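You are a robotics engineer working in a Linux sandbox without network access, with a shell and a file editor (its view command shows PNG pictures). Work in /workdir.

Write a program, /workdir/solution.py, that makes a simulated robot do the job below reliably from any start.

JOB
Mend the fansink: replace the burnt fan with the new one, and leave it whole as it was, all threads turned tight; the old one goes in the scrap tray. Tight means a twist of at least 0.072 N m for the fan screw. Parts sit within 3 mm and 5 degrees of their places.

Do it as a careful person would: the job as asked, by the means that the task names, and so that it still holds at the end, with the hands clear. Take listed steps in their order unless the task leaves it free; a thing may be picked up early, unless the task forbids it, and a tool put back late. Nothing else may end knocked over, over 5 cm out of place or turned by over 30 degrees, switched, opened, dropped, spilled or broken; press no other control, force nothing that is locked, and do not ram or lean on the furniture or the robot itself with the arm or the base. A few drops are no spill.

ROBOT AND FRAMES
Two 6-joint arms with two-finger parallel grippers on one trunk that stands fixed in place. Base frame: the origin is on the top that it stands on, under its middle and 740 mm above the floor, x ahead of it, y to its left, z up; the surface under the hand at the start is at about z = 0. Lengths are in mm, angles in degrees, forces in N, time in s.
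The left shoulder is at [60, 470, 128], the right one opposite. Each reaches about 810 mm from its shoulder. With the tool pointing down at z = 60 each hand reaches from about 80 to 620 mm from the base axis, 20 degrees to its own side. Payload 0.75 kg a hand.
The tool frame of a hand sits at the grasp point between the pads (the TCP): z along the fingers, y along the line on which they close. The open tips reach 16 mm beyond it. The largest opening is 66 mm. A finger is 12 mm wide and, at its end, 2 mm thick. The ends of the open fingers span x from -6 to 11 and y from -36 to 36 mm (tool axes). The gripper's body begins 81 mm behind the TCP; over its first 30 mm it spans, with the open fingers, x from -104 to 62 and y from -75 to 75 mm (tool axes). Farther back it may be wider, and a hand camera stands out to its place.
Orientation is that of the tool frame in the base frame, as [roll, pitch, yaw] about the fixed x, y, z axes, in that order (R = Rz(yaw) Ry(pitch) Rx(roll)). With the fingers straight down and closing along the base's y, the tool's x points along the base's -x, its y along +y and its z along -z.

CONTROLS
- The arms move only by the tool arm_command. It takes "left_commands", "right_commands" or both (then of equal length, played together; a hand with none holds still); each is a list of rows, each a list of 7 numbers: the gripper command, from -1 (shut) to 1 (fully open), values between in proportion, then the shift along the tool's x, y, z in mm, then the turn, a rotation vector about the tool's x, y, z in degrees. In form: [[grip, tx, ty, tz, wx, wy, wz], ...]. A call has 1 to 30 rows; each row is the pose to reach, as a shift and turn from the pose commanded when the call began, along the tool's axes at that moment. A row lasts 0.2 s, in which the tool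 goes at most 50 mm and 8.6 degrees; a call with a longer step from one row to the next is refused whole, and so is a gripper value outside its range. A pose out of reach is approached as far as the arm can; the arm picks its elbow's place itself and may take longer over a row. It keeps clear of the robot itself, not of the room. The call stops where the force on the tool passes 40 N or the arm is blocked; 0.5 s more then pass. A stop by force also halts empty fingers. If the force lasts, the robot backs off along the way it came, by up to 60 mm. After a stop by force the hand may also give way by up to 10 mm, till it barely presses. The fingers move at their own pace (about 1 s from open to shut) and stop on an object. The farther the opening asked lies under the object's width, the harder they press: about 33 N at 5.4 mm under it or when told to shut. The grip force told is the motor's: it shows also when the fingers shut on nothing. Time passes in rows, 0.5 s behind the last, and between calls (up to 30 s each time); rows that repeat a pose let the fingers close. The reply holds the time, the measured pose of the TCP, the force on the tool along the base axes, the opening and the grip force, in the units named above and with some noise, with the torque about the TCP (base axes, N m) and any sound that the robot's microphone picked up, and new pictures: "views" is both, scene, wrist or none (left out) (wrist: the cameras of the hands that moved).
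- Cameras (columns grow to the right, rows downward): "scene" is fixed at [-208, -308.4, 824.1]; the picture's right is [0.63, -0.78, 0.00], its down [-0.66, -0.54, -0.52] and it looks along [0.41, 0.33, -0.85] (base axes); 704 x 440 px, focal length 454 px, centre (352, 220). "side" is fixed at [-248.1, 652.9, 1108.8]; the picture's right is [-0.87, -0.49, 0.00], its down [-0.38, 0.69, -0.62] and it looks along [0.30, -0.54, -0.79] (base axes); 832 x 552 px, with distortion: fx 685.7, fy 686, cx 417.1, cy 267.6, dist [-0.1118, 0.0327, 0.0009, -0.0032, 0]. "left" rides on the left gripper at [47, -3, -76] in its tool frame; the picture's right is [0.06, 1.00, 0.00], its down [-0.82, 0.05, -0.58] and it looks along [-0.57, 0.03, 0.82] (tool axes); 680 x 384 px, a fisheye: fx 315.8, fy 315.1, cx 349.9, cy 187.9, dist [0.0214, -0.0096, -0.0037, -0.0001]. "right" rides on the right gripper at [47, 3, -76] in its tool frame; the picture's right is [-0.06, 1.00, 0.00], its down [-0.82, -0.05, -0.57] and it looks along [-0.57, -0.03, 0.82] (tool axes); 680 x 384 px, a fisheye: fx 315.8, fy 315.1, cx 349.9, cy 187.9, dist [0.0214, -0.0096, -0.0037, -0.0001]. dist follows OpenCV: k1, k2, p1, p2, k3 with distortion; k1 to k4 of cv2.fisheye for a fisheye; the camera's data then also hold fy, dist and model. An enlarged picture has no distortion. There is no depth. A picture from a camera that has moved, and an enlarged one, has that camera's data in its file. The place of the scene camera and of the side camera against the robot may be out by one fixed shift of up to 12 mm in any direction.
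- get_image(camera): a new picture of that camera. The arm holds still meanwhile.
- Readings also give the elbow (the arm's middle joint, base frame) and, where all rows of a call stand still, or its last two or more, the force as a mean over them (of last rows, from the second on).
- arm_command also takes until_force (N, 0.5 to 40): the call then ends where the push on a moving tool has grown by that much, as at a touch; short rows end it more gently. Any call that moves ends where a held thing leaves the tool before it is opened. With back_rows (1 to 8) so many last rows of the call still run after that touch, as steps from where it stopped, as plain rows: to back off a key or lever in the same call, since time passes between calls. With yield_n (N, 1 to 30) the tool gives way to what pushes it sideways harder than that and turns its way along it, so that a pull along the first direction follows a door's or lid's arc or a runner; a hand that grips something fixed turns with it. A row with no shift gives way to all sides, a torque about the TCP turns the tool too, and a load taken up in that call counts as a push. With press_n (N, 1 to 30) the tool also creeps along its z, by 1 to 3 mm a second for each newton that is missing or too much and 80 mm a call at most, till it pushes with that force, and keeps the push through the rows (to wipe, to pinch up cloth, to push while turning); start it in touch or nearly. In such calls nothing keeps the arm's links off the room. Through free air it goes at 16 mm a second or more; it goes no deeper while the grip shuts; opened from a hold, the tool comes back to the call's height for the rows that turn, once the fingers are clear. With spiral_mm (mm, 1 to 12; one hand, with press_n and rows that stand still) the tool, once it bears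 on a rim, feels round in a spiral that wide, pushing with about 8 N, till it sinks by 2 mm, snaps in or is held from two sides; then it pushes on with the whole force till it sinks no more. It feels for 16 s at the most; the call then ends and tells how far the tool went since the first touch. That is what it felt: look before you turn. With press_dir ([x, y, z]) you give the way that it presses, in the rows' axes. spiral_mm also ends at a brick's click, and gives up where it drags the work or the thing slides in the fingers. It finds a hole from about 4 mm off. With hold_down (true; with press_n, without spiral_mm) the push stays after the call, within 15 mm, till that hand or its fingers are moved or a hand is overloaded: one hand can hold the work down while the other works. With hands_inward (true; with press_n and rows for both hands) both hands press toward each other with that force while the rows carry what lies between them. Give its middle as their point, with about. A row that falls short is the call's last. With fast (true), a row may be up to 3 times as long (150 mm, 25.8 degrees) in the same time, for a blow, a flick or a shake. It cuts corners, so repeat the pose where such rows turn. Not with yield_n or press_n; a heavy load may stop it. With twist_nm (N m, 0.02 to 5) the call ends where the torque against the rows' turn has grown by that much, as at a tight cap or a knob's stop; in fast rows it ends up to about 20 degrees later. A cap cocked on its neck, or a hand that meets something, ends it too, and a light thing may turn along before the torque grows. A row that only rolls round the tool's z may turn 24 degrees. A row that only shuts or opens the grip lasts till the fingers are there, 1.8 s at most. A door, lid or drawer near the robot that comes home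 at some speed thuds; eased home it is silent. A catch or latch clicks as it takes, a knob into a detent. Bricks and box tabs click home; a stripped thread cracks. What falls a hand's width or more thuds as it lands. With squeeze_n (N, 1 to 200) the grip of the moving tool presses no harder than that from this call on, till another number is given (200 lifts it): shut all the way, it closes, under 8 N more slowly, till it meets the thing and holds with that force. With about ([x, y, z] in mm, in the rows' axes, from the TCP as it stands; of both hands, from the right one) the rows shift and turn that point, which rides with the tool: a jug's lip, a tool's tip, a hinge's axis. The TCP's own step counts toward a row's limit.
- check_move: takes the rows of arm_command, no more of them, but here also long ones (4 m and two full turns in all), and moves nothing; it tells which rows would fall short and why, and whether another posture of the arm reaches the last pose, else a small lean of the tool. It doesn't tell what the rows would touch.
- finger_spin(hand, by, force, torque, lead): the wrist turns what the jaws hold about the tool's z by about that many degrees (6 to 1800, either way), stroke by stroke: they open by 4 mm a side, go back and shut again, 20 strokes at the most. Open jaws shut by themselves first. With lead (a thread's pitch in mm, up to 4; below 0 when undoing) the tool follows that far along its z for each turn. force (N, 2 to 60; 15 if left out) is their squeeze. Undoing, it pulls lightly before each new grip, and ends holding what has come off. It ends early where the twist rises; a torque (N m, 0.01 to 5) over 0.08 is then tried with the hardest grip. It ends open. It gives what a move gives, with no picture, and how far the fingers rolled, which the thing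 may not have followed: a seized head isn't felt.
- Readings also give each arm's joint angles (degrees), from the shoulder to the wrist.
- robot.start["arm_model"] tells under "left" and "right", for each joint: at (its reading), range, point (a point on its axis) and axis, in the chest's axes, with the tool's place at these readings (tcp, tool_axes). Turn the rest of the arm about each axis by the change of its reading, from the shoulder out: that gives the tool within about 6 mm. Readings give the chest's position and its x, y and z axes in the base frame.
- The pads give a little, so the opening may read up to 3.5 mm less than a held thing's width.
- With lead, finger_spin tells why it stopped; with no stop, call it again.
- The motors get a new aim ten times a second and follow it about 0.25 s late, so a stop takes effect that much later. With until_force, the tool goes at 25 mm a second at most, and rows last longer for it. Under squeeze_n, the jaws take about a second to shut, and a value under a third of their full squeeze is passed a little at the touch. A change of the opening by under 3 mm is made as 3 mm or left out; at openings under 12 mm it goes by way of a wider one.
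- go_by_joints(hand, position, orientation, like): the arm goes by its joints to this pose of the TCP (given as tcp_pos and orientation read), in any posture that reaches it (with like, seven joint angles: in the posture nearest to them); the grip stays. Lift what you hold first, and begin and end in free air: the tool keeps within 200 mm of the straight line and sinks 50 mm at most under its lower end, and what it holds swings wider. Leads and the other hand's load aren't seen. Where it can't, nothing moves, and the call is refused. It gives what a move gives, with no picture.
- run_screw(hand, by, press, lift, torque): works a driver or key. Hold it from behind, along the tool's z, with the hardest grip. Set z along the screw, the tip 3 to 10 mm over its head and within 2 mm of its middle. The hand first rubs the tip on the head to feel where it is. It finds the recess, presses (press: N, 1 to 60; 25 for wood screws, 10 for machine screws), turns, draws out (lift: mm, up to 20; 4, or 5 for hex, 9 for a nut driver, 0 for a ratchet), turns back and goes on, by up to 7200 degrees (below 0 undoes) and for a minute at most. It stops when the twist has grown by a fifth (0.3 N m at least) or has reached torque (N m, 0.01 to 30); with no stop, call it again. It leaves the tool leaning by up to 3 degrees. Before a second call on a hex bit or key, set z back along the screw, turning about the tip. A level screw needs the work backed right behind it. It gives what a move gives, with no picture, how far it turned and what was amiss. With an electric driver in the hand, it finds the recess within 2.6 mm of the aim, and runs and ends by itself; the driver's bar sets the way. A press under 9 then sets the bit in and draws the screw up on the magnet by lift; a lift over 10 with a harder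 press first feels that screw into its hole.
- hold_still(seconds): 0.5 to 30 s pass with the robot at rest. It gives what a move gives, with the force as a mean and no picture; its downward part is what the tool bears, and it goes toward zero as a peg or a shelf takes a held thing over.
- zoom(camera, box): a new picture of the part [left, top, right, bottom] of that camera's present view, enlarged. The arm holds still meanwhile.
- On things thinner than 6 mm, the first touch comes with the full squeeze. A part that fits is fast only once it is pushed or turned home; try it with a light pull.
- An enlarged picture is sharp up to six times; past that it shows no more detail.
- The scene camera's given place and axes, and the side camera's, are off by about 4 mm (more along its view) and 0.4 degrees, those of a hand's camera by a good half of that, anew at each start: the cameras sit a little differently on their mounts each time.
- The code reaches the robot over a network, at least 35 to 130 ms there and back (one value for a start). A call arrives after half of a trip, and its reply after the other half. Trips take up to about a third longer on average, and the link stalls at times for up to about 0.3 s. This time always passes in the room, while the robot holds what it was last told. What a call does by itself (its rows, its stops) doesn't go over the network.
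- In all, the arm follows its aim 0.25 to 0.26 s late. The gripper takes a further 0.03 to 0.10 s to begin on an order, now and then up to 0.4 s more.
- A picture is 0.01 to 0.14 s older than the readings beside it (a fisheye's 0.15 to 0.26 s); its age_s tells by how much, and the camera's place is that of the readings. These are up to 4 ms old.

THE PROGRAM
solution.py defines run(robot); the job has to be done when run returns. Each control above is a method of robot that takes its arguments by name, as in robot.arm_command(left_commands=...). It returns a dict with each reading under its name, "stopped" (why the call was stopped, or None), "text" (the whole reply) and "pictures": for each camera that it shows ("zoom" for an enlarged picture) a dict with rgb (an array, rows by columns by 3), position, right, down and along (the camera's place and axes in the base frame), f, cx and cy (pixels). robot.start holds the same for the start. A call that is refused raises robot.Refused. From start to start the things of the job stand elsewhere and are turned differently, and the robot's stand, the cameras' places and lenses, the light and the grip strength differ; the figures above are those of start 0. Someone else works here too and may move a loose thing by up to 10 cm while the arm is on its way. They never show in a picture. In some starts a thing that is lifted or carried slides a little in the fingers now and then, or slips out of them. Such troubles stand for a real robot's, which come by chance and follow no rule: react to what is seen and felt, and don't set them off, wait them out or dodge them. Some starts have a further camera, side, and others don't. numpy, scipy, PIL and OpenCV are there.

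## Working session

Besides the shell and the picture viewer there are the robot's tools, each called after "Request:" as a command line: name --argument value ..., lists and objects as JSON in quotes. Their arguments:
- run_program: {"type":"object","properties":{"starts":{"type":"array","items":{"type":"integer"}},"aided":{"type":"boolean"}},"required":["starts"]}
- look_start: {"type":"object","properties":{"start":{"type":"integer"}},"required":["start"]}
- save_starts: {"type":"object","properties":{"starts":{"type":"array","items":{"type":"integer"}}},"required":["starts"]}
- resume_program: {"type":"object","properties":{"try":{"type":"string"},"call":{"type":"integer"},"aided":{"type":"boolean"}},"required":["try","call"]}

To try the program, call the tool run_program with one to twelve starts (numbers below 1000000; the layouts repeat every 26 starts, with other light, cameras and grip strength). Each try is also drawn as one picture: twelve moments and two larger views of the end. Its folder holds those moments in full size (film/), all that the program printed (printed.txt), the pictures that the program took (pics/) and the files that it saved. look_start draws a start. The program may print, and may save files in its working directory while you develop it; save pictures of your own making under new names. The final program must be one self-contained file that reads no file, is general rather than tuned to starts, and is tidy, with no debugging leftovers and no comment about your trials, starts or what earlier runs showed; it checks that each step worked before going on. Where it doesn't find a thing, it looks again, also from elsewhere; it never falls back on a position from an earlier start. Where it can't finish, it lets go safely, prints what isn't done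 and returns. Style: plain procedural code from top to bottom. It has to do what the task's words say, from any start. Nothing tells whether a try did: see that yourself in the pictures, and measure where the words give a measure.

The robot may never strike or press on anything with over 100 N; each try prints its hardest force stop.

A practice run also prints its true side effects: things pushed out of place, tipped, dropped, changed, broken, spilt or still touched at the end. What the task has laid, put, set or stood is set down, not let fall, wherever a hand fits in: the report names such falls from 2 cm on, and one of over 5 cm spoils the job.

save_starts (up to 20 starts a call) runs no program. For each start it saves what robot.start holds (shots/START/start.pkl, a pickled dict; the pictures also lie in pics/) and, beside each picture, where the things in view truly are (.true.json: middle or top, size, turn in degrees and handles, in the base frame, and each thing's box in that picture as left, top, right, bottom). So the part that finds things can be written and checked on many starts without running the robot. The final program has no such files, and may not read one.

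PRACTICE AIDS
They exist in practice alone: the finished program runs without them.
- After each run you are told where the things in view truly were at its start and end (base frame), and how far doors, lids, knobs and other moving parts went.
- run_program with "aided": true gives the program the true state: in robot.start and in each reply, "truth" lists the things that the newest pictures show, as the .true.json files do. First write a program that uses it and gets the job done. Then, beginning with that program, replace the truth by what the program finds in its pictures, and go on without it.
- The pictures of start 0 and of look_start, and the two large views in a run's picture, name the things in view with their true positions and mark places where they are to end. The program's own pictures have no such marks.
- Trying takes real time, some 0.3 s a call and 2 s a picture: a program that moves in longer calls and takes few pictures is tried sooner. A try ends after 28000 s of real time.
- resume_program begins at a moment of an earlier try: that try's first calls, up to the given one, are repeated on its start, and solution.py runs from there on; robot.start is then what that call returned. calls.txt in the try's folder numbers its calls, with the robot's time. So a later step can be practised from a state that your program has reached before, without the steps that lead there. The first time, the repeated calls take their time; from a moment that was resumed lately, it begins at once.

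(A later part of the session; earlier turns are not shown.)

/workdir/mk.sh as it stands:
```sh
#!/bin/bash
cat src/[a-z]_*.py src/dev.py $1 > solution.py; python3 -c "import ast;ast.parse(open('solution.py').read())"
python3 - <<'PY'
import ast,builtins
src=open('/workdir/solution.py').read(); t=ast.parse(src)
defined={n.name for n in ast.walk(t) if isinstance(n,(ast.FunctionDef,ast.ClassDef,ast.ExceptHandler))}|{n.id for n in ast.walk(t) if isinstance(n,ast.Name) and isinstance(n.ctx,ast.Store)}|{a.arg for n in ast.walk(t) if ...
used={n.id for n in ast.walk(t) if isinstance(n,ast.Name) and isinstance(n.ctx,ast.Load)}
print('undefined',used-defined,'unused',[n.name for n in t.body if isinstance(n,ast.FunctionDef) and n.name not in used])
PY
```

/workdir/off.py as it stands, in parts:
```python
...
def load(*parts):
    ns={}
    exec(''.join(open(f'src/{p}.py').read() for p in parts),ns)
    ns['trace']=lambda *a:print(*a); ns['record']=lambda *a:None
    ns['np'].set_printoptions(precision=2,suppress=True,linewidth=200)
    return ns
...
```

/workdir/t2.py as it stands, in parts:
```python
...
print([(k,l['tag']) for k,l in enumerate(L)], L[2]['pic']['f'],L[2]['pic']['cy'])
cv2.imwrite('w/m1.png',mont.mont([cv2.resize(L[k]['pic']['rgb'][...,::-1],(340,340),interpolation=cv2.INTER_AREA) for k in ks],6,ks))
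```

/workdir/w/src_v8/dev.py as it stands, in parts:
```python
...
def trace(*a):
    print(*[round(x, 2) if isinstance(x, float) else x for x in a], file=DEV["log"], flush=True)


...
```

Request:
run_program --starts '[139,140,141,142,143,144,145,146,147,148,149,150]'

```text
start 139: the program ran to its end; ended at 854 s after 689 calls; force stops 0; side effects: none; picture: runs/074_start139/film.png
truly, at the start (base frame, mm): server heat sink middle [110.0, 0.0, 39.0], turned -90.0 degrees; new fan middle [127.0, -178.0, 13.0], turned -139.0 degrees; finger guard middle [110.0, 0.0, 66.0], turned -90.0 degrees; fan screw middle [85.0, 24.0, 54.0], turned -90.0 degrees; fan screw middle [134.0, -25.0, 54.0], turned -90.0 degrees; burnt fan middle [110.0, 0.0, 51.0], turned -90.0 degrees; scrap tray top [8.0, 173.0, 4.0], turned -80.0 degrees; fansink leaflet middle [306.0, 337.0, 133.0], turned -80.0 degrees; cold plate leaflet middle [336.0, -210.0, 133.0], turned 90.0 degrees; dust cap middle [535.0, 171.0, 10.0], turned 90.0 degrees; dust cap middle [535.0, 229.0, 10.0], turned 90.0 degrees; manifold block middle [580.0, -305.0, 8.0], turned 90.0 degrees; hose fitting middle [615.0, 176.0, 23.0], turned 90.0 degrees; hose fitting middle [615.0, 224.0, 23.0], turned 90.0 degrees; hex driver middle [601.0, 341.0, 69.0], turned 90.0 degrees; scrap tray middle [8.0, 173.0, 18.0], turned -80.0 degrees
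truly, at the end (base frame, mm): server heat sink middle [110.0, 0.0, 39.0], turned -90.0 degrees; new fan middle [110.0, -1.0, 50.0], turned -90.0 degrees; finger guard middle [110.0, -1.0, 66.0], turned -90.0 degrees; fan screw middle [85.0, 24.0, 54.0], turned 120.0 degrees; fan screw middle [134.0, -25.0, 54.0], turned 117.0 degrees; burnt fan middle [15.0, 176.0, 17.0], turned -90.0 degrees; scrap tray top [8.0, 173.0, 4.0], turned -80.0 degrees; short cross screwdriver middle [-10.0, -233.0, 69.0], turned -90.0 degrees; fansink leaflet middle [306.0, 337.0, 133.0], turned -80.0 degrees; scrap tray middle [8.0, 173.0, 18.0], turned -80.0 degrees; cold plate leaflet middle [336.0, -210.0, 133.0], turned 90.0 degrees
The fansink is mended.

start 140: the simulator could not run this start; take another

start 141: the program ran to its end; ended at 775 s after 650 calls; force stops 0; side effects: none; picture: runs/074_start141/film.png
truly, at the start (base frame, mm): server heat sink middle [110.0, 0.0, 39.0], turned -90.0 degrees; new fan middle [114.0, -269.0, 13.0], turned 38.0 degrees; finger guard middle [110.0, 0.0, 66.0], turned -90.0 degrees; fan screw middle [86.0, 24.0, 54.0], turned -90.0 degrees; burnt fan middle [110.0, 0.0, 51.0], turned -90.0 degrees; scrap tray top [60.0, 229.0, 4.0], turned -112.0 degrees; cold plate leaflet middle [336.0, -210.0, 133.0], turned 90.0 degrees; fansink leaflet middle [298.0, 258.0, 133.0], turned -93.0 degrees; dust cap middle [535.0, 171.0, 10.0], turned 90.0 degrees; dust cap middle [535.0, 229.0, 10.0], turned 90.0 degrees; copper base plate middle [580.0, -160.0, 9.0], turned 90.0 degrees; hose fitting middle [615.0, 176.0, 23.0], turned 90.0 degrees; hose fitting middle [615.0, 224.0, 23.0], turned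 90.0 degrees; manifold block middle [580.0, -305.0, 8.0], turned 90.0 degrees; hex driver middle [602.0, 340.0, 69.0], turned 90.0 degrees; socket screw middle [695.0, 155.0, 18.0], turned 90.0 degrees
truly, at the end (base frame, mm): server heat sink middle [110.0, 0.0, 39.0], turned -90.0 degrees; new fan middle [110.0, 0.0, 50.0], turned -90.0 degrees; finger guard middle [110.0, -1.0, 66.0], turned -90.0 degrees; fan screw middle [85.0, 24.0, 54.0], turned 131.0 degrees; fan screw middle [134.0, -25.0, 54.0], turned 99.0 degrees; burnt fan middle [67.0, 229.0, 17.0], turned -90.0 degrees; scrap tray top [60.0, 229.0, 4.0], turned -112.0 degrees; short cross screwdriver middle [-10.0, -233.0, 69.0], turned -90.0 degrees; fansink leaflet middle [298.0, 258.0, 133.0], turned -93.0 degrees; scrap tray middle [60.0, 229.0, 18.0], turned -112.0 degrees; cold plate leaflet middle [336.0, -210.0, 133.0], turned 90.0 degrees
The fansink is mended.

start 142: the program ran to its end; ended at 892 s after 698 calls; force stops 0; side effects: none; picture: runs/074_start142/film.png
truly, at the start (base frame, mm): server heat sink middle [110.0, 0.0, 39.0], turned -90.0 degrees; new fan middle [165.0, -188.0, 13.0], turned 69.0 degrees; finger guard middle [110.0, 0.0, 66.0], turned -90.0 degrees; fan screw middle [86.0, 24.0, 54.0], turned -90.0 degrees; fan screw middle [134.0, -25.0, 54.0], turned -90.0 degrees; burnt fan middle [110.0, 0.0, 51.0], turned -90.0 degrees; scrap tray top [30.0, 239.0, 4.0], turned -103.0 degrees; cold plate leaflet middle [336.0, -210.0, 133.0], turned 90.0 degrees; fansink leaflet middle [297.0, 347.0, 133.0], turned -102.0 degrees; dust cap middle [535.0, 171.0, 10.0], turned 90.0 degrees; dust cap middle [535.0, 229.0, 10.0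], turned 90.0 degrees; hex driver middle [602.0, 340.0, 69.0], turned 90.0 degrees; hose fitting middle [615.0, 176.0, 23.0], turned 90.0 degrees; hose fitting middle [615.0, 224.0, 23.0], turned 90.0 degrees; short cross screwdriver middle [-10.0, -233.0, 69.0], turned -90.0 degrees; copper base plate middle [580.0, -160.0, 9.0], turned 90.0 degrees
truly, at the end (base frame, mm): server heat sink middle [110.0, 0.0, 39.0], turned -90.0 degrees; new fan middle [110.0, 0.0, 50.0], turned -90.0 degrees; finger guard middle [110.0, 0.0, 66.0], turned -90.0 degrees; fan screw middle [85.0, 24.0, 54.0], turned 109.0 degrees; fan screw middle [134.0, -25.0, 54.0], turned 134.0 degrees; burnt fan middle [26.0, 235.0, 17.0], turned -91.0 degrees; scrap tray top [30.0, 239.0, 4.0], turned -103.0 degrees; short cross screwdriver middle [-11.0, -232.0, 69.0], turned -90.0 degrees; fansink leaflet middle [297.0, 347.0, 133.0], turned -102.0 degrees; scrap tray middle [30.0, 239.0, 18.0], turned -103.0 degrees; cold plate leaflet middle [336.0, -210.0, 133.0], turned 90.0 degrees
The fansink is mended.

start 143: the program ran to its end; ended at 787 s after 634 calls; force stops 0; side effects: none; picture: runs/074_start143/film.png
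truly, at the start (base frame, mm): server heat sink middle [110.0, 0.0, 39.0], turned -90.0 degrees; new fan middle [112.0, -232.0, 13.0], turned -136.0 degrees; finger guard middle [110.0, 0.0, 66.0], turned -90.0 degrees; burnt fan middle [110.0, 0.0, 51.0], turned -90.0 degrees; scrap tray top [13.0, 253.0, 4.0], turned -91.0 degrees; cold plate leaflet middle [336.0, -210.0, 133.0], turned 90.0 degrees; fansink leaflet middle [338.0, 247.0, 133.0], turned -80.0 degrees; copper base plate middle [580.0, -160.0, 9.0], turned 90.0 degrees; dust cap middle [535.0, 171.0, 10.0], turned 90.0 degrees; dust cap middle [535.0, 229.0, 10.0], turned 90.0 degrees; manifold block middle [580.0, -305.0, 8.0], turned 90.0 degrees; hose fitting middle [615.0, 176.0, 23.0], turned 90.0 degrees; fibre gasket middle [685.0, -160.0, 18.0], turned 90.0 degrees; hose fitting middle [615.0, 224.0, 23.0], turned 90.0 degrees; hex driver middle [602.0, 340.0, 69.0], turned 90.0 degrees; scrap tray middle [13.0, 253.0, 18.0], turned -91.0 degrees
truly, at the end (base frame, mm): server heat sink middle [110.0, 0.0, 39.0], turned -90.0 degrees; new fan middle [109.0, 0.0, 50.0], turned -90.0 degrees; finger guard middle [109.0, 0.0, 66.0], turned -90.0 degrees; fan screw middle [85.0, 24.0, 54.0], turned 109.0 degrees; fan screw middle [134.0, -25.0, 54.0], turned 123.0 degrees; burnt fan middle [12.0, 251.0, 17.0], turned -90.0 degrees; scrap tray top [13.0, 253.0, 4.0], turned -91.0 degrees; short cross screwdriver middle [-10.0, -230.0, 69.0], turned -90.0 degrees; scrap tray middle [13.0, 253.0, 18.0], turned -91.0 degrees; fansink leaflet middle [338.0, 247.0, 133.0], turned -80.0 degrees; cold plate leaflet middle [336.0, -210.0, 133.0], turned 90.0 degrees
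The fansink is mended.

start 144: the program ran to its end; ended at 782 s after 670 calls; force stops 0; side effects: none; picture: runs/074_start144/film.png
truly, at the start (base frame, mm): server heat sink middle [110.0, 0.0, 39.0], turned -90.0 degrees; new fan middle [119.0, -133.0, 13.0], turned 170.0 degrees; finger guard middle [110.0, 0.0, 66.0], turned -90.0 degrees; fan screw middle [86.0, 24.0, 54.0], turned -90.0 degrees; fan screw middle [134.0, -25.0, 54.0], turned -90.0 degrees; burnt fan middle [110.0, 0.0, 51.0], turned -90.0 degrees; scrap tray top [106.0, 186.0, 4.0], turned -89.0 degrees; cold plate leaflet middle [336.0, -210.0, 133.0], turned 90.0 degrees; fansink leaflet middle [325.0, 282.0, 133.0], turned -88.0 degrees; copper base plate middle [580.0, -160.0, 9.0], turned 90.0 degrees; manifold block middle [580.0, -305.0, 8.0], turned 90.0 degrees; scrap tray middle [106.0, 186.0, 18.0], turned -89.0 degrees; dust cap middle [535.0, 171.0, 10.0], turned 90.0 degrees; dust cap middle [535.0, 229.0, 10.0], turned 90.0 degrees; fibre gasket middle [685.0, -160.0, 18.0], turned 90.0 degrees; hex driver middle [602.0, 340.0, 69.0], turned 90.0 degrees
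truly, at the end (base frame, mm): server heat sink middle [110.0, 0.0, 39.0], turned -90.0 degrees; new fan middle [110.0, 0.0, 50.0], turned -90.0 degrees; finger guard middle [110.0, -1.0, 66.0], turned -90.0 degrees; fan screw middle [85.0, 24.0, 54.0], turned 113.0 degrees; fan screw middle [134.0, -25.0, 54.0], turned 104.0 degrees; burnt fan middle [111.0, 190.0, 17.0], turned -91.0 degrees; scrap tray top [106.0, 186.0, 4.0], turned -89.0 degrees; short cross screwdriver middle [-10.0, -231.0, 69.0], turned -90.0 degrees; fansink leaflet middle [325.0, 282.0, 133.0], turned -88.0 degrees; scrap tray middle [106.0, 186.0, 18.0], turned -89.0 degrees; cold plate leaflet middle [336.0, -210.0, 133.0], turned 90.0 degrees
The fansink is mended.

start 145: the program ran to its end; ended at 806 s after 642 calls; force stops 0; side effects: none; picture: runs/074_start145/film.png
truly, at the start (base frame, mm): server heat sink middle [110.0, 0.0, 39.0], turned -90.0 degrees; new fan middle [95.0, -197.0, 13.0], turned -79.0 degrees; finger guard middle [110.0, 0.0, 66.0], turned -90.0 degrees; burnt fan middle [110.0, 0.0, 51.0], turned -90.0 degrees; scrap tray top [7.0, 257.0, 4.0], turned -106.0 degrees; cold plate leaflet middle [334.0, -209.0, 133.0], turned 91.0 degrees; fansink leaflet middle [284.0, 321.0, 133.0], turned -96.0 degrees; dust cap middle [535.0, 229.0, 10.0], turned 90.0 degrees; dust cap middle [535.0, 171.0, 10.0], turned 90.0 degrees; hex driver middle [602.0, 340.0, 69.0], turned 90.0 degrees; hose fitting middle [615.0, 224.0, 23.0], turned 90.0 degrees; hose fitting middle [615.0, 176.0, 23.0], turned 90.0 degrees; copper base plate middle [580.0, -160.0, 9.0], turned 90.0 degrees; manifold block middle [580.0, -305.0, 8.0], turned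 90.0 degrees; short cross screwdriver middle [-10.0, -233.0, 69.0], turned -90.0 degrees; socket screw middle [695.0, 215.0, 18.0], turned 90.0 degrees
truly, at the end (base frame, mm): server heat sink middle [110.0, 0.0, 39.0], turned -90.0 degrees; new fan middle [110.0, -1.0, 50.0], turned -90.0 degrees; finger guard middle [109.0, -1.0, 66.0], turned -90.0 degrees; fan screw middle [85.0, 24.0, 54.0], turned 57.0 degrees; fan screw middle [134.0, -25.0, 54.0], turned 127.0 degrees; burnt fan middle [11.0, 258.0, 17.0], turned -90.0 degrees; scrap tray top [7.0, 257.0, 4.0], turned -106.0 degrees; short cross screwdriver middle [-8.0, -231.0, 69.0], turned -90.0 degrees; fansink leaflet middle [285.0, 321.0, 133.0], turned -96.0 degrees; scrap tray middle [7.0, 257.0, 18.0], turned -106.0 degrees; cold plate leaflet middle [334.0, -209.0, 133.0], turned 91.0 degrees
The fansink is mended.

start 146: the simulator could not run this start; take another

start 147: the program ran to its end; ended at 799 s after 678 calls; force stops 0; side effects: none; picture: runs/074_start147/film.png
truly, at the start (base frame, mm): server heat sink middle [110.0, 0.0, 39.0], turned -90.0 degrees; new fan middle [176.0, -150.0, 13.0], turned -115.0 degrees; finger guard middle [110.0, 0.0, 66.0], turned -90.0 degrees; burnt fan middle [110.0, 0.0, 51.0], turned -90.0 degrees; scrap tray top [2.0, 195.0, 4.0], turned -87.0 degrees; cold plate leaflet middle [336.0, -210.0, 133.0], turned 90.0 degrees; fansink leaflet middle [298.0, 317.0, 133.0], turned -96.0 degrees; dust cap middle [535.0, 171.0, 10.0], turned 90.0 degrees; dust cap middle [535.0, 229.0, 10.0], turned 90.0 degrees; copper base plate middle [580.0, -160.0, 9.0], turned 90.0 degrees; hex driver middle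 [602.0, 340.0, 69.0], turned 90.0 degrees; hose fitting middle [615.0, 176.0, 23.0], turned 90.0 degrees; hose fitting middle [615.0, 224.0, 23.0], turned 90.0 degrees; manifold block middle [580.0, -305.0, 8.0], turned 90.0 degrees; fibre gasket middle [685.0, -160.0, 18.0], turned 90.0 degrees; socket screw middle [695.0, 185.0, 18.0], turned 90.0 degrees
truly, at the end (base frame, mm): server heat sink middle [110.0, 0.0, 39.0], turned -90.0 degrees; new fan middle [110.0, -1.0, 50.0], turned -90.0 degrees; finger guard middle [110.0, -1.0, 66.0], turned -90.0 degrees; fan screw middle [85.0, 24.0, 54.0], turned 112.0 degrees; fan screw middle [134.0, -25.0, 54.0], turned 110.0 degrees; burnt fan middle [0.0, 195.0, 17.0], turned -90.0 degrees; scrap tray top [2.0, 195.0, 4.0], turned -87.0 degrees; short cross screwdriver middle [-8.0, -231.0, 69.0], turned -90.0 degrees; fansink leaflet middle [298.0, 317.0, 133.0], turned -96.0 degrees; scrap tray middle [2.0, 195.0, 18.0], turned -87.0 degrees; cold plate leaflet middle [336.0, -210.0, 133.0], turned 90.0 degrees
The fansink is mended.

start 148: the program ran to its end; ended at 791 s after 659 calls; force stops 0; side effects: none; picture: runs/074_start148/film.png
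truly, at the start (base frame, mm): server heat sink middle [110.0, -50.0, 39.0], turned -90.0 degrees; new fan middle [144.0, -185.0, 13.0], turned 48.0 degrees; finger guard middle [110.0, -50.0, 66.0], turned -90.0 degrees; fan screw middle [85.0, -26.0, 54.0], turned -90.0 degrees; fan screw middle [134.0, -75.0, 54.0], turned -90.0 degrees; burnt fan middle [110.0, -50.0, 51.0], turned -90.0 degrees; scrap tray top [92.0, 199.0, 4.0], turned -116.0 degrees; cold plate leaflet middle [343.0, -262.0, 133.0], turned 91.0 degrees; fansink leaflet middle [312.0, 258.0, 133.0], turned -91.0 degrees; dust cap middle [535.0, 121.0, 10.0], turned 90.0 degrees; scrap tray middle [92.0, 199.0, 18.0], turned -116.0 degrees; dust cap middle [535.0, 179.0, 10.0], turned 90.0 degrees; short cross screwdriver middle [-10.0, -283.0, 69.0], turned -90.0 degrees; hose fitting middle [615.0, 126.0, 23.0], turned 90.0 degrees; copper base plate middle [580.0, -210.0, 9.0], turned 90.0 degrees; hex driver middle [602.0, 290.0, 69.0], turned 90.0 degrees
truly, at the end (base frame, mm): server heat sink middle [110.0, -50.0, 39.0], turned -90.0 degrees; new fan middle [110.0, -51.0, 50.0], turned -90.0 degrees; finger guard middle [110.0, -50.0, 66.0], turned -90.0 degrees; fan screw middle [85.0, -26.0, 54.0], turned 51.0 degrees; fan screw middle [134.0, -75.0, 54.0], turned 66.0 degrees; burnt fan middle [98.0, 197.0, 17.0], turned -90.0 degrees; scrap tray top [92.0, 199.0, 4.0], turned -116.0 degrees; short cross screwdriver middle [-9.0, -280.0, 69.0], turned -90.0 degrees; fansink leaflet middle [312.0, 258.0, 133.0], turned -91.0 degrees; scrap tray middle [92.0, 199.0, 18.0], turned -116.0 degrees; cold plate leaflet middle [343.0, -262.0, 133.0], turned 91.0 degrees
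The fansink is mended.

start 149: the simulator could not run this start; take another

start 150: the simulator could not run this start; take another
```

```bash
cd /workdir; ls runs/074_start142/pics | head -6; cat runs/074_start142/pics/$(ls runs/074_start142/pics | grep json | sed -n 6p) | head -c 500; echo; sed -n 1,14p runs/074_start142/calls.txt
```

```text
000_left.json
000_left.png
000_right.json
000_right.png
000_scene.json
000_scene.png
{"position": [71.0, -219.7, 393.8], "right": [0.0527, 0.9985, 0.0087], "down": [0.8138, -0.048, 0.5792], "along": [0.5788, -0.0234, -0.8151], "f": 264.5, "cx": 339.6, "cy": 456.5, "age_s": 0.176}
1 1.3 s arm_command
2 2.3 s arm_command
3 4.6 s arm_command
4 5.8 s hold_still
5 6.0 s zoom
6 8.0 s arm_command
7 9.1 s hold_still
8 9.2 s zoom
9 10.7 s arm_command
10 11.8 s hold_still
11 12.0 s zoom
12 15.5 s arm_command
13 16.7 s hold_still
14 16.8 s zoom
```

```bash
cd /workdir; cat > blocks.py <<'E'
import glob,json,sys,numpy as np
for d in sorted(sum([glob.glob(f'runs/{r}_start*') for r in sys.argv[1:]],[])):
    seq=[]
    for p in sorted(glob.glob(d+'/pics/*zoom*.json')):
        j=json.load(open(p))
        if 'position' not in j: continue
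        # the hand that took it: its camera's tilt of "right" differs in sign
        r,dn,a=map(np.array,(j['right'],j['down'],j['along']))
        seq.append((j['position'],j['f']))
    # mark by height/side: W = survey, c = head close-up, l = near left of jig, r = right of it, j = jig
    s=''
    for (x,y,z),f in seq:
        s+= 'c' if f>1500 else ('W' if y<0 else 'V') if f<300 else 'l' if y>100 else 'r' if y<-125 else 'j'
    import re
    print(d[5:],re.sub(r'[cj]*c[cj]*?c(?=j*[^cj])|[cj]*c[cj]*$',lambda m:'[%d]'%m.group(0).count('c'),s))
E
python3 blocks.py 073 074
```

```text
073_start126 VW[6]jVjjjjllljWrjjjjjjlll[15]Wrrrrjjjjjjjrrrrj
073_start127 VW[6]jVjjjjllljWrrrjjjjlll[15]WrrrrjjrrrrWrrrrjjjjjjjrrrrj
073_start128 VW[6]jVjjjjllljWrrrjjjjlll[16]Wrrrrjjjjjjjrrrrj
073_start132 VW[6]jVjjjjllljWrrrjjjjlll[14]Wrrrrjjjjjjjrrrrj
073_start133 VW[6]jVjjjjllljWrrrjjjjlll[15]Wrrrrjjjjjjjrrrrj
073_start134 VW[7]jVjjjjllljWrjjjjjjlll[15]Wrrrrjjjjjjjrrrrj
073_start136 VW[6]jVjjjjllljWrrrjjjjlll[14]Wrrrrjjjjjjjrrrrj
073_start137 VW[6]jVjjjjllljWrrrjjjjlll[14]Wrrrrjjjjjjjrrrrj
073_start138 VW[6]jVjjjjllljWrrrjjjjlll[15]Wrrrrjjjjjjjrrrrj
074_start139 VW[6]jVjjjjllljWrrrjjjjlll[15]Wrrrrjjjjjjjjjjrrrrj
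074_start141 VW[6]jVjjjjllljWrrrjjjjlll[14]Wrrrrjjjjjjjjrrrrj
074_start142 VWW[6]jVjjjjllljWrrrjjjjlll[16]Wrrrrjjjjjjjrrrrj
074_start143 VW[6]jVjjjjllljWrrrjjjjlll[14]Wrrrrjjjjjjjjrrrrj
074_start144 VW[6]jVjjjjllljWrjjjjjjlll[14]Wrrrrjjjjjjjjjjjrrrrj
074_start145 VW[7]jVjjjjllljWrrrjjjjlll[17]Wrrrrjjjjjjjrrrrj
074_start147 VW[6]jVjjjjllljWrrrjjjjlll[14]Wjrrrrjjjjjjjrrrrj
074_start148 VW[6]jVjjjjllljWrrrjjjjlll[18]Wrrrrjjjjjjjrrrrj
```

Request:
run_program --starts '[151,152,153,154,155,156,157,158,159,160,162,163]'

```text
start 151: the program ran to its end; ended at 758 s after 630 calls; force stops 0; side effects: none; picture: runs/075_start151/film.png
truly, at the start (base frame, mm): server heat sink middle [110.0, 0.0, 39.0], turned -90.0 degrees; new fan middle [142.0, -141.0, 13.0], turned -59.0 degrees; finger guard middle [110.0, 0.0, 66.0], turned -90.0 degrees; fan screw middle [134.0, -25.0, 54.0], turned -90.0 degrees; burnt fan middle [110.0, 0.0, 51.0], turned -90.0 degrees; scrap tray top [5.0, 248.0, 4.0], turned -85.0 degrees; cold plate leaflet middle [336.0, -210.0, 133.0], turned 90.0 degrees; fansink leaflet middle [340.0, 233.0, 133.0], turned -88.0 degrees; copper base plate middle [580.0, -160.0, 9.0], turned 90.0 degrees; dust cap middle [535.0, 171.0, 10.0], turned 90.0 degrees; hex driver middle [601.0, 341.0, 69.0], turned 90.0 degrees; manifold block middle [580.0, -305.0, 8.0], turned 90.0 degrees; fibre gasket middle [685.0, -160.0, 18.0], turned 90.0 degrees; skived fin insert middle [695.0, -25.0, 7.0], turned 90.0 degrees; hose fitting middle [615.0, 176.0, 23.0], turned 90.0 degrees; short cross screwdriver middle [-10.0, -233.0, 69.0], turned -90.0 degrees
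truly, at the end (base frame, mm): server heat sink middle [110.0, 0.0, 39.0], turned -90.0 degrees; new fan middle [110.0, 0.0, 50.0], turned -90.0 degrees; finger guard middle [109.0, -1.0, 66.0], turned -90.0 degrees; fan screw middle [85.0, 24.0, 54.0], turned 119.0 degrees; fan screw middle [134.0, -25.0, 54.0], turned 79.0 degrees; burnt fan middle [2.0, 245.0, 17.0], turned -89.0 degrees; scrap tray top [5.0, 248.0, 4.0], turned -85.0 degrees; short cross screwdriver middle [-8.0, -231.0, 69.0], turned -90.0 degrees; scrap tray middle [5.0, 248.0, 18.0], turned -85.0 degrees; fansink leaflet middle [340.0, 233.0, 133.0], turned -88.0 degrees; cold plate leaflet middle [336.0, -210.0, 133.0], turned 90.0 degrees
The fansink is mended.

start 152: the program ran to its end; ended at 774 s after 653 calls; force stops 0; side effects: none; picture: runs/075_start152/film.png
truly, at the start (base frame, mm): server heat sink middle [110.0, 0.0, 39.0], turned -90.0 degrees; new fan middle [124.0, -143.0, 13.0], turned -119.0 degrees; finger guard middle [110.0, 0.0, 66.0], turned -90.0 degrees; burnt fan middle [110.0, 0.0, 51.0], turned -90.0 degrees; scrap tray top [49.0, 245.0, 4.0], turned -68.0 degrees; fansink leaflet middle [306.0, 294.0, 133.0], turned -84.0 degrees; cold plate leaflet middle [336.0, -210.0, 133.0], turned 90.0 degrees; dust cap middle [535.0, 171.0, 10.0], turned 90.0 degrees; manifold block middle [580.0, -305.0, 8.0], turned 90.0 degrees; scrap tray middle [49.0, 245.0, 18.0], turned -68.0 degrees; hex driver middle [601.0, 341.0, 69.0], turned 90.0 degrees; hose fitting middle [615.0, 176.0, 23.0], turned 90.0 degrees; hose fitting middle [615.0, 224.0, 23.0], turned 90.0 degrees; copper base plate middle [580.0, -160.0, 9.0], turned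 90.0 degrees
truly, at the end (base frame, mm): server heat sink middle [110.0, 0.0, 39.0], turned -90.0 degrees; new fan middle [110.0, -1.0, 50.0], turned -90.0 degrees; finger guard middle [110.0, -1.0, 66.0], turned -90.0 degrees; fan screw middle [85.0, 24.0, 54.0], turned 96.0 degrees; fan screw middle [134.0, -25.0, 54.0], turned -61.0 degrees; burnt fan middle [50.0, 241.0, 17.0], turned -91.0 degrees; scrap tray top [49.0, 245.0, 4.0], turned -68.0 degrees; short cross screwdriver middle [-10.0, -230.0, 69.0], turned -90.0 degrees; fansink leaflet middle [306.0, 294.0, 133.0], turned -84.0 degrees; scrap tray middle [49.0, 245.0, 18.0], turned -68.0 degrees; cold plate leaflet middle [336.0, -210.0, 133.0], turned 90.0 degrees
The fansink is mended.

start 153: the program ran to its end; ended at 811 s after 656 calls; force stops 0; side effects: none; picture: runs/075_start153/film.png
truly, at the start (base frame, mm): server heat sink middle [110.0, 0.0, 39.0], turned -90.0 degrees; new fan middle [153.0, -171.0, 13.0], turned 82.0 degrees; finger guard middle [110.0, 0.0, 66.0], turned -90.0 degrees; fan screw middle [85.0, 24.0, 54.0], turned -90.0 degrees; fan screw middle [134.0, -25.0, 54.0], turned -90.0 degrees; burnt fan middle [110.0, 0.0, 51.0], turned -90.0 degrees; scrap tray top [52.0, 222.0, 4.0], turned -128.0 degrees; fansink leaflet middle [281.0, 286.0, 133.0], turned -91.0 degrees; dust cap middle [535.0, 229.0, 10.0], turned 90.0 degrees; dust cap middle [535.0, 171.0, 10.0], turned 90.0 degrees; hex driver middle [601.0, 341.0, 69.0], turned 90.0 degrees; cold plate leaflet middle [336.0, -210.0, 133.0], turned 90.0 degrees; hose fitting middle [615.0, 224.0, 23.0], turned 90.0 degrees; hose fitting middle [615.0, 176.0, 23.0], turned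 90.0 degrees; manifold block middle [580.0, -305.0, 8.0], turned 90.0 degrees; socket screw middle [695.0, 245.0, 18.0], turned 90.0 degrees
truly, at the end (base frame, mm): server heat sink middle [110.0, 0.0, 39.0], turned -90.0 degrees; new fan middle [110.0, -1.0, 50.0], turned -90.0 degrees; finger guard middle [110.0, -1.0, 66.0], turned -90.0 degrees; fan screw middle [85.0, 24.0, 54.0], turned 113.0 degrees; fan screw middle [134.0, -25.0, 54.0], turned 109.0 degrees; burnt fan middle [50.0, 219.0, 17.0], turned -90.0 degrees; scrap tray top [52.0, 222.0, 4.0], turned -128.0 degrees; short cross screwdriver middle [-10.0, -231.0, 69.0], turned -90.0 degrees; fansink leaflet middle [281.0, 286.0, 133.0], turned -91.0 degrees; scrap tray middle [52.0, 222.0, 18.0], turned -128.0 degrees; cold plate leaflet middle [336.0, -210.0, 133.0], turned 90.0 degrees
The fansink is mended.

start 154: the program ran to its end; ended at 747 s after 609 calls; force stops 0; side effects: none; picture: runs/075_start154/film.png
truly, at the start (base frame, mm): server heat sink middle [110.0, 0.0, 39.0], turned -90.0 degrees; new fan middle [85.0, -207.0, 13.0], turned -65.0 degrees; finger guard middle [110.0, 0.0, 66.0], turned -90.0 degrees; burnt fan middle [110.0, 0.0, 51.0], turned -90.0 degrees; scrap tray top [76.0, 191.0, 4.0], turned -81.0 degrees; cold plate leaflet middle [336.0, -210.0, 133.0], turned 90.0 degrees; fansink leaflet middle [352.0, 264.0, 133.0], turned -85.0 degrees; dust cap middle [535.0, 171.0, 10.0], turned 90.0 degrees; dust cap middle [535.0, 229.0, 10.0], turned 90.0 degrees; copper base plate middle [580.0, -160.0, 9.0], turned 90.0 degrees; scrap tray middle [76.0, 191.0, 18.0], turned -81.0 degrees; hose fitting middle [615.0, 176.0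, 23.0], turned 90.0 degrees; hose fitting middle [615.0, 224.0, 23.0], turned 90.0 degrees; manifold block middle [580.0, -305.0, 8.0], turned 90.0 degrees; hex driver middle [602.0, 340.0, 69.0], turned 90.0 degrees; short cross screwdriver middle [-10.0, -233.0, 69.0], turned -90.0 degrees
truly, at the end (base frame, mm): server heat sink middle [110.0, 0.0, 39.0], turned -90.0 degrees; new fan middle [110.0, 0.0, 50.0], turned -90.0 degrees; finger guard middle [110.0, 0.0, 66.0], turned -90.0 degrees; fan screw middle [85.0, 24.0, 54.0], turned 116.0 degrees; fan screw middle [134.0, -25.0, 54.0], turned 115.0 degrees; burnt fan middle [78.0, 192.0, 17.0], turned -90.0 degrees; scrap tray top [76.0, 191.0, 4.0], turned -81.0 degrees; short cross screwdriver middle [-10.0, -230.0, 69.0], turned -90.0 degrees; scrap tray middle [76.0, 191.0, 18.0], turned -81.0 degrees; fansink leaflet middle [352.0, 264.0, 133.0], turned -85.0 degrees; cold plate leaflet middle [336.0, -210.0, 133.0], turned 90.0 degrees
The fansink is mended.

start 155: the simulator could not run this start; take another

start 156: the simulator could not run this start; take another

start 157: the simulator could not run this start; take another

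start 158: the program ran to its end; ended at 829 s after 653 calls; force stops 0; side effects: none; picture: runs/075_start158/film.png
truly, at the start (base frame, mm): server heat sink middle [110.0, 0.0, 39.0], turned -90.0 degrees; new fan middle [107.0, -288.0, 13.0], turned -47.0 degrees; finger guard middle [110.0, 0.0, 66.0], turned -90.0 degrees; burnt fan middle [110.0, 0.0, 51.0], turned -90.0 degrees; scrap tray top [96.0, 246.0, 4.0], turned -92.0 degrees; cold plate leaflet middle [336.0, -210.0, 133.0], turned 90.0 degrees; fansink leaflet middle [339.0, 281.0, 133.0], turned -75.0 degrees; copper base plate middle [580.0, -160.0, 9.0], turned 90.0 degrees; dust cap middle [535.0, 229.0, 10.0], turned 90.0 degrees; manifold block middle [580.0, -305.0, 8.0], turned 90.0 degrees; hose fitting middle [615.0, 176.0, 23.0], turned 90.0 degrees; scrap tray middle [96.0, 246.0, 18.0], turned -92.0 degrees; fibre gasket middle [685.0, -160.0, 18.0], turned 90.0 degrees; hose fitting middle [615.0, 224.0, 23.0], turned 90.0 degrees; skived fin insert middle [695.0, -25.0, 7.0], turned 90.0 degrees; skived fin insert middle [695.0, 50.0, 7.0], turned 90.0 degrees
truly, at the end (base frame, mm): server heat sink middle [110.0, 0.0, 39.0], turned -90.0 degrees; new fan middle [110.0, 0.0, 50.0], turned -90.0 degrees; finger guard middle [110.0, 0.0, 66.0], turned -90.0 degrees; fan screw middle [85.0, 24.0, 54.0], turned 101.0 degrees; fan screw middle [134.0, -25.0, 54.0], turned 102.0 degrees; burnt fan middle [91.0, 243.0, 17.0], turned -90.0 degrees; scrap tray top [96.0, 246.0, 4.0], turned -92.0 degrees; short cross screwdriver middle [-10.0, -231.0, 69.0], turned -90.0 degrees; scrap tray middle [96.0, 246.0, 18.0], turned -92.0 degrees; fansink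 leaflet middle [339.0, 281.0, 133.0], turned -75.0 degrees; cold plate leaflet middle [336.0, -210.0, 133.0], turned 90.0 degrees
The fansink is mended.

start 159: the program ran to its end; ended at 382 s after 309 calls; force stops 0; side effects: none; picture: runs/075_start159/film.png
truly, at the start (base frame, mm): server heat sink middle [110.0, 0.0, 39.0], turned -90.0 degrees; new fan middle [150.0, -161.0, 13.0], turned 67.0 degrees; finger guard middle [110.0, 0.0, 66.0], turned -90.0 degrees; fan screw middle [134.0, -25.0, 54.0], turned -90.0 degrees; burnt fan middle [110.0, 0.0, 51.0], turned -90.0 degrees; scrap tray top [25.0, 174.0, 4.0], turned -74.0 degrees; cold plate leaflet middle [336.0, -210.0, 133.0], turned 90.0 degrees; fansink leaflet middle [292.0, 292.0, 133.0], turned -93.0 degrees; copper base plate middle [580.0, -160.0, 9.0], turned 90.0 degrees; manifold block middle [580.0, -305.0, 8.0], turned 90.0 degrees; dust cap middle [535.0, 171.0, 10.0], turned 90.0 degrees; dust cap middle [535.0, 229.0, 10.0], turned 90.0 degrees; hex driver middle [602.0, 340.0, 69.0], turned 90.0 degrees; fibre gasket middle [685.0, -160.0, 18.0], turned 90.0 degrees; scrap tray middle [25.0, 174.0, 18.0], turned -74.0 degrees; hose fitting middle [615.0, 176.0, 23.0], turned 90.0 degrees
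truly, at the end (base frame, mm): server heat sink middle [110.0, 0.0, 39.0], turned -90.0 degrees; new fan middle [150.0, -161.0, 13.0], turned 67.0 degrees; finger guard middle [110.0, 0.0, 67.0], turned -90.0 degrees; fan screw middle [86.0, 24.0, 57.0], turned 133.0 degrees; fan screw middle [135.0, -25.0, 57.0], turned 166.0 degrees; burnt fan middle [110.0, -1.0, 51.0], turned -90.0 degrees; scrap tray top [25.0, 174.0, 4.0], turned -74.0 degrees; short cross screwdriver middle [-10.0, -233.0, 69.0], turned -90.0 degrees; fansink leaflet middle [292.0, 292.0, 133.0], turned -93.0 degrees; scrap tray middle [25.0, 174.0, 18.0], turned -74.0 degrees; cold plate leaflet middle [336.0, -210.0, 133.0], turned 90.0 degrees
Stopped: a screw does not come loose. Not done: undo the screws and put the burnt fan in the scrap tray, fit the new fan, put the guard back, run the screws in, tighten the screws and put the screwdriver back.

start 160: the program ran to its end; ended at 786 s after 657 calls; force stops 0; side effects: none; picture: runs/075_start160/film.png
truly, at the start (base frame, mm): server heat sink middle [110.0, 0.0, 39.0], turned -90.0 degrees; new fan middle [127.0, -157.0, 13.0], turned 129.0 degrees; finger guard middle [110.0, 0.0, 66.0], turned -90.0 degrees; burnt fan middle [110.0, 0.0, 51.0], turned -90.0 degrees; scrap tray top [81.0, 203.0, 4.0], turned -89.0 degrees; fansink leaflet middle [344.0, 290.0, 133.0], turned -75.0 degrees; dust cap middle [535.0, 171.0, 10.0], turned 90.0 degrees; dust cap middle [535.0, 229.0, 10.0], turned 90.0 degrees; cold plate leaflet middle [336.0, -210.0, 133.0], turned 90.0 degrees; hex driver middle [601.0, 341.0, 69.0], turned 90.0 degrees; hose fitting middle [615.0, 176.0, 23.0], turned 90.0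 degrees; hose fitting middle [615.0, 224.0, 23.0], turned 90.0 degrees; manifold block middle [580.0, -305.0, 8.0], turned 90.0 degrees; scrap tray middle [81.0, 203.0, 18.0], turned -89.0 degrees; skived fin insert middle [695.0, 50.0, 7.0], turned 90.0 degrees; copper base plate middle [580.0, -160.0, 9.0], turned 90.0 degrees
truly, at the end (base frame, mm): server heat sink middle [110.0, 0.0, 39.0], turned -90.0 degrees; new fan middle [110.0, -1.0, 50.0], turned -90.0 degrees; finger guard middle [110.0, -1.0, 66.0], turned -90.0 degrees; fan screw middle [85.0, 24.0, 54.0], turned 175.0 degrees; fan screw middle [134.0, -25.0, 54.0], turned 134.0 degrees; burnt fan middle [80.0, 202.0, 17.0], turned -91.0 degrees; scrap tray top [81.0, 203.0, 4.0], turned -89.0 degrees; short cross screwdriver middle [-10.0, -230.0, 69.0], turned -90.0 degrees; scrap tray middle [81.0, 203.0, 18.0], turned -89.0 degrees; fansink leaflet middle [344.0, 290.0, 133.0], turned -75.0 degrees; cold plate leaflet middle [336.0, -210.0, 133.0], turned 90.0 degrees
The fansink is mended.

start 162: the program ran to its end; ended at 763 s after 641 calls; force stops 0; side effects: none; picture: runs/075_start162/film.png
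truly, at the start (base frame, mm): server heat sink middle [110.0, 0.0, 39.0], turned -90.0 degrees; new fan middle [99.0, -296.0, 13.0], turned 6.0 degrees; finger guard middle [110.0, 0.0, 66.0], turned -90.0 degrees; fan screw middle [86.0, 24.0, 54.0], turned -90.0 degrees; fan screw middle [134.0, -25.0, 54.0], turned -90.0 degrees; burnt fan middle [110.0, 0.0, 51.0], turned -90.0 degrees; scrap tray top [54.0, 206.0, 4.0], turned -81.0 degrees; cold plate leaflet middle [336.0, -210.0, 133.0], turned 90.0 degrees; fansink leaflet middle [330.0, 289.0, 133.0], turned -101.0 degrees; scrap tray middle [54.0, 206.0, 18.0], turned -81.0 degrees; short cross screwdriver middle [-10.0, -233.0, 69.0], turned -90.0 degrees; copper base plate middle [580.0, -160.0, 9.0], turned 90.0 degrees; manifold block middle [580.0, -305.0, 8.0], turned 90.0 degrees; hose fitting middle [615.0, 176.0, 23.0], turned 90.0 degrees
truly, at the end (base frame, mm): server heat sink middle [110.0, 0.0, 39.0], turned -90.0 degrees; new fan middle [110.0, 0.0, 50.0], turned -90.0 degrees; finger guard middle [110.0, -1.0, 66.0], turned -90.0 degrees; fan screw middle [85.0, 24.0, 54.0], turned 114.0 degrees; fan screw middle [134.0, -25.0, 54.0], turned 119.0 degrees; burnt fan middle [58.0, 208.0, 17.0], turned -90.0 degrees; scrap tray top [54.0, 206.0, 4.0], turned -81.0 degrees; short cross screwdriver middle [-10.0, -231.0, 69.0], turned -90.0 degrees; scrap tray middle [54.0, 206.0, 18.0], turned -81.0 degrees; fansink leaflet middle [330.0, 289.0, 133.0], turned -101.0 degrees; cold plate leaflet middle [336.0, -210.0, 133.0], turned 90.0 degrees
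The fansink is mended.

start 163: the program ran to its end; ended at 777 s after 632 calls; force stops 0; side effects: none; picture: runs/075_start163/film.png
truly, at the start (base frame, mm): server heat sink middle [110.0, 0.0, 39.0], turned -90.0 degrees; new fan middle [162.0, -193.0, 13.0], turned -78.0 degrees; finger guard middle [110.0, 0.0, 66.0], turned -90.0 degrees; fan screw middle [86.0, 24.0, 54.0], turned -90.0 degrees; fan screw middle [134.0, -25.0, 54.0], turned -90.0 degrees; burnt fan middle [110.0, 0.0, 51.0], turned -90.0 degrees; scrap tray top [22.0, 255.0, 4.0], turned -102.0 degrees; cold plate leaflet middle [336.0, -210.0, 133.0], turned 90.0 degrees; fansink leaflet middle [276.0, 320.0, 133.0], turned -96.0 degrees; dust cap middle [535.0, 171.0, 10.0], turned 90.0 degrees; dust cap middle [535.0, 229.0, 10.0], turned 90.0 degrees; hex driver middle [602.0, 340.0, 69.0], turned 90.0 degrees; hose fitting middle [615.0, 176.0, 23.0], turned 90.0 degrees; hose fitting middle [615.0, 224.0, 23.0], turned 90.0 degrees; copper base plate middle [580.0, -160.0, 9.0], turned 90.0 degrees; manifold block middle [580.0, -305.0, 8.0], turned 90.0 degrees
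truly, at the end (base frame, mm): server heat sink middle [110.0, 0.0, 39.0], turned -90.0 degrees; new fan middle [110.0, -1.0, 50.0], turned -90.0 degrees; finger guard middle [110.0, -1.0, 66.0], turned -90.0 degrees; fan screw middle [85.0, 24.0, 54.0], turned 81.0 degrees; fan screw middle [134.0, -25.0, 54.0], turned 102.0 degrees; burnt fan middle [24.0, 250.0, 17.0], turned -90.0 degrees; scrap tray top [22.0, 255.0, 4.0], turned -102.0 degrees; short cross screwdriver middle [-11.0, -232.0, 69.0], turned -90.0 degrees; fansink leaflet middle [276.0, 320.0, 133.0], turned -96.0 degrees; scrap tray middle [22.0, 255.0, 18.0], turned -102.0 degrees; cold plate leaflet middle [336.0, -210.0, 133.0], turned 90.0 degrees
The fansink is mended.
```

```bash
cd /workdir; python3 blocks.py 075; python3 - <<'E'
import glob,json,numpy as np
for p in sorted(glob.glob('runs/075_start159/pics/*zoom*.json')):
    j=json.load(open(p)); print(p.split('/')[-1][:-5], [round(v) for v in j['position']], round(j['f']), end=' | ')
E
echo; grep zoom runs/075_start159/calls.txt | awk '{printf "%s:%s ",$1,$2}'
```

```text
075_start151 VW[6]jVjjjjllljWrrrjjjjlll[15]Wrrrrjjjjjjjrrrrrrj
075_start152 VW[7]jVjjjjllljWrjjjjjjlll[14]Wrrrrjjjjjjjrrrrj
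075_start153 VW[6]jVjjjjllljWrrjjWrjjjjjjlll[14]Wrrrrjjjjjjjrrrrj
075_start154 VW[6]jVjjjjllljWrrrjjjjlll[14]Wrrrrjjjjjjjrrrrj
075_start158 VW[6]jVjjjjllljWrrrjjjjlll[14]Wrrrrjjjjjjjrrrrj
075_start159 VW[6]jV[11]
075_start160 VW[6]jVjjjjllljWrjjjjjjlll[17]Wrrrrjjjjjjjrrrrj
075_start162 VW[6]jVjjjjllljWrrrjjjjlll[14]Wrrrrjjjjjjjrrrrj
075_start163 VW[6]jVjjjjllljWrrrjjjjlll[14]Wrrrrjjjjjjjrrrrj
006_zoom [71, 216, 392] 264 | 009_zoom [70, -220, 393] 264 | 013_zoom [61, 11, 207] 445 | 016_zoom [60, 7, 195] 445 | 021_zoom [128, 29, 180] 445 | 033_zoom [125, 26, 164] 2317 | 038_zoom [124, 25, 164] 2317 | 082_zoom [124, 25, 166] 445 | 084_zoom [124, 25, 166] 2317 | 090_zoom [73, -20, 177] 445 | 102_zoom [76, -18, 163] 2317 | 113_zoom [76, -20, 164] 2317 | 183_zoom [76, -19, 163] 445 | 185_zoom [76, -19, 163] 2317 | 192_zoom [73, 32, 216] 445 | 196_zoom [75, 216, 394] 264 | 199_zoom [58, -5, 199] 445 | 203_zoom [62, -4, 173] 445 | 218_zoom [62, -6, 146] 445 | 233_zoom [62, -2, 193] 445 | 236_zoom [62, -9, 177] 445 | 243_zoom [62, -7, 166] 445 | 257_zoom [62, -7, 145] 445 | 271_zoom [59, 8, 195] 445 | 275_zoom [129, 25, 175] 445 | 288_zoom [125, 26, 164] 2317 | 292_zoom [125, 25, 164] 2317 | 299_zoom [124, 26, 165] 2317 | 303_zoom [124, 26, 165] 2317 | 311_zoom [124, 27, 165] 2317 | 318_zoom [124, 26, 164] 2317 | 322_zoom [124, 26, 164] 2317 | 327_zoom [124, 27, 165] 2317 | 332_zoom [124, 27, 164] 2317 | 337_zoom [124, 26, 164] 2317 | 342_zoom [125, 26, 164] 2317 | 
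5:5.8 8:9.4 11:13.6 14:15.8 18:21.9 28:29.3 32:33.9 65:100.3 67:101.5 72:110.7 83:118.9 93:128.3 153:220.4 155:221.7 161:233.3 164:237.4 167:243.2 171:246.9 185:258.8 199:269.4 202:271.6 209:276.8 222:286.6 235:302.3 239:307.8 251:317.0 255:321.4 261:327.4 265:331.8 273:339.2 279:345.4 283:349.7 288:355.0 293:360.2 297:364.5 302:369.8 
```

```bash
cd /workdir; python3 - <<'E'
import cv2,numpy as np
d='runs/075_start159/pics/'
def im(n,h): 
    a=cv2.imread(d+'%03d_zoom.png'%n); a=cv2.resize(a,(int(a.shape[1]*h/a.shape[0]),h)); cv2.putText(a,str(n),(4,16),0,0.55,(0,255,255),2); return a
r1=np.hstack([im(n,230) for n in (218,233,236)]); r2=np.hstack([im(n,230) for n in (243,257,271)])
r3=np.hstack([im(n,182) for n in (33,38,84,288,292,299,303)])
W=max(r.shape[1] for r in (r1,r2,r3))
cv2.imwrite('w/m1.png',np.vstack([np.pad(r,((0,0),(0,W-r.shape[1]),(0,0))) for r in (r1,r2,r3)]))
E
```

```text
(no output)
```

View /workdir/w/m1.png

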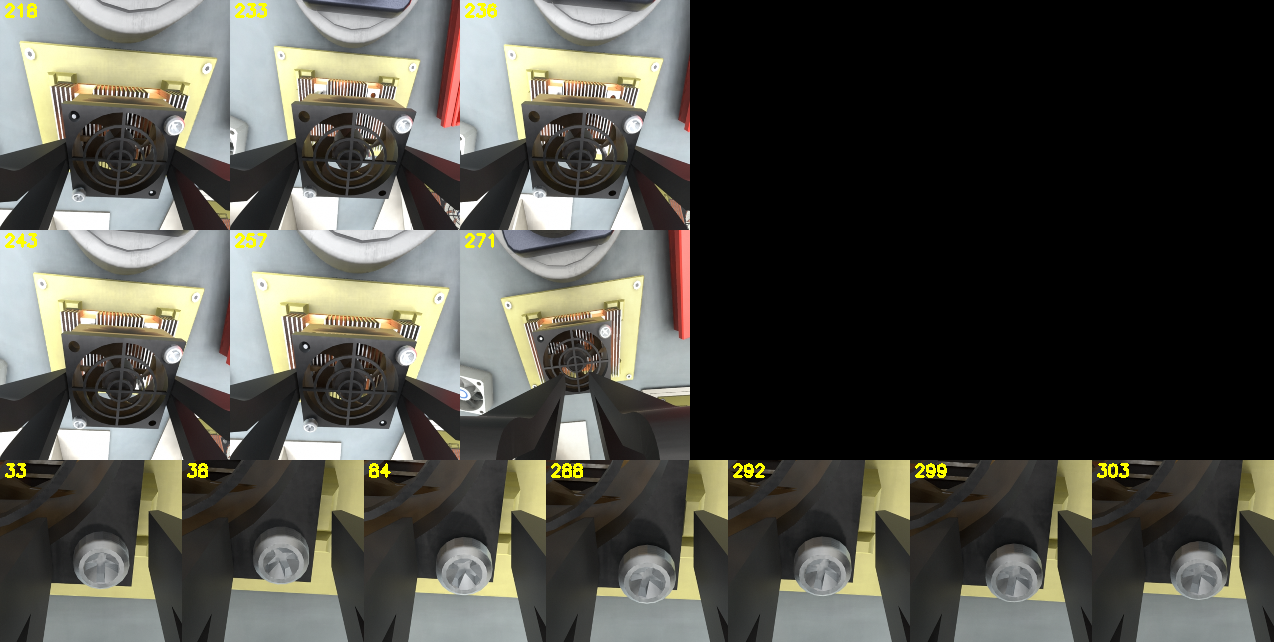

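```bash
cd /workdir; cat > x21.py <<'E'

_hangs = sink_hangs_on
ONCE = []


def sink_hangs_on(hand, load):
    real = _hangs(hand, load)
    print("sink hangs on", real)
    ONCE.append(1)
    return real or len(ONCE) == 1


_stroke = stroke


def stroke(hand, screw, by):
    held = _stroke(hand, screw, by)
    if ONCE:
        T = hand["robot"].get_image(camera="right").get("truth", [])
        trace("after stroke", by, held, [(t["centre"], t["yaw"]) for t in T if t["name"] == "fan screw"])
    return held


_save = save


def save(name, *things):
    _save(name, *things)
    if name == "s2.pkl":
        raise SystemExit


_run = run


def run(robot):
    try:
        _run(robot)
    except SystemExit:
        print("stage done")
E
./mk.sh x21.py
```

```text
undefined set() unused []
```

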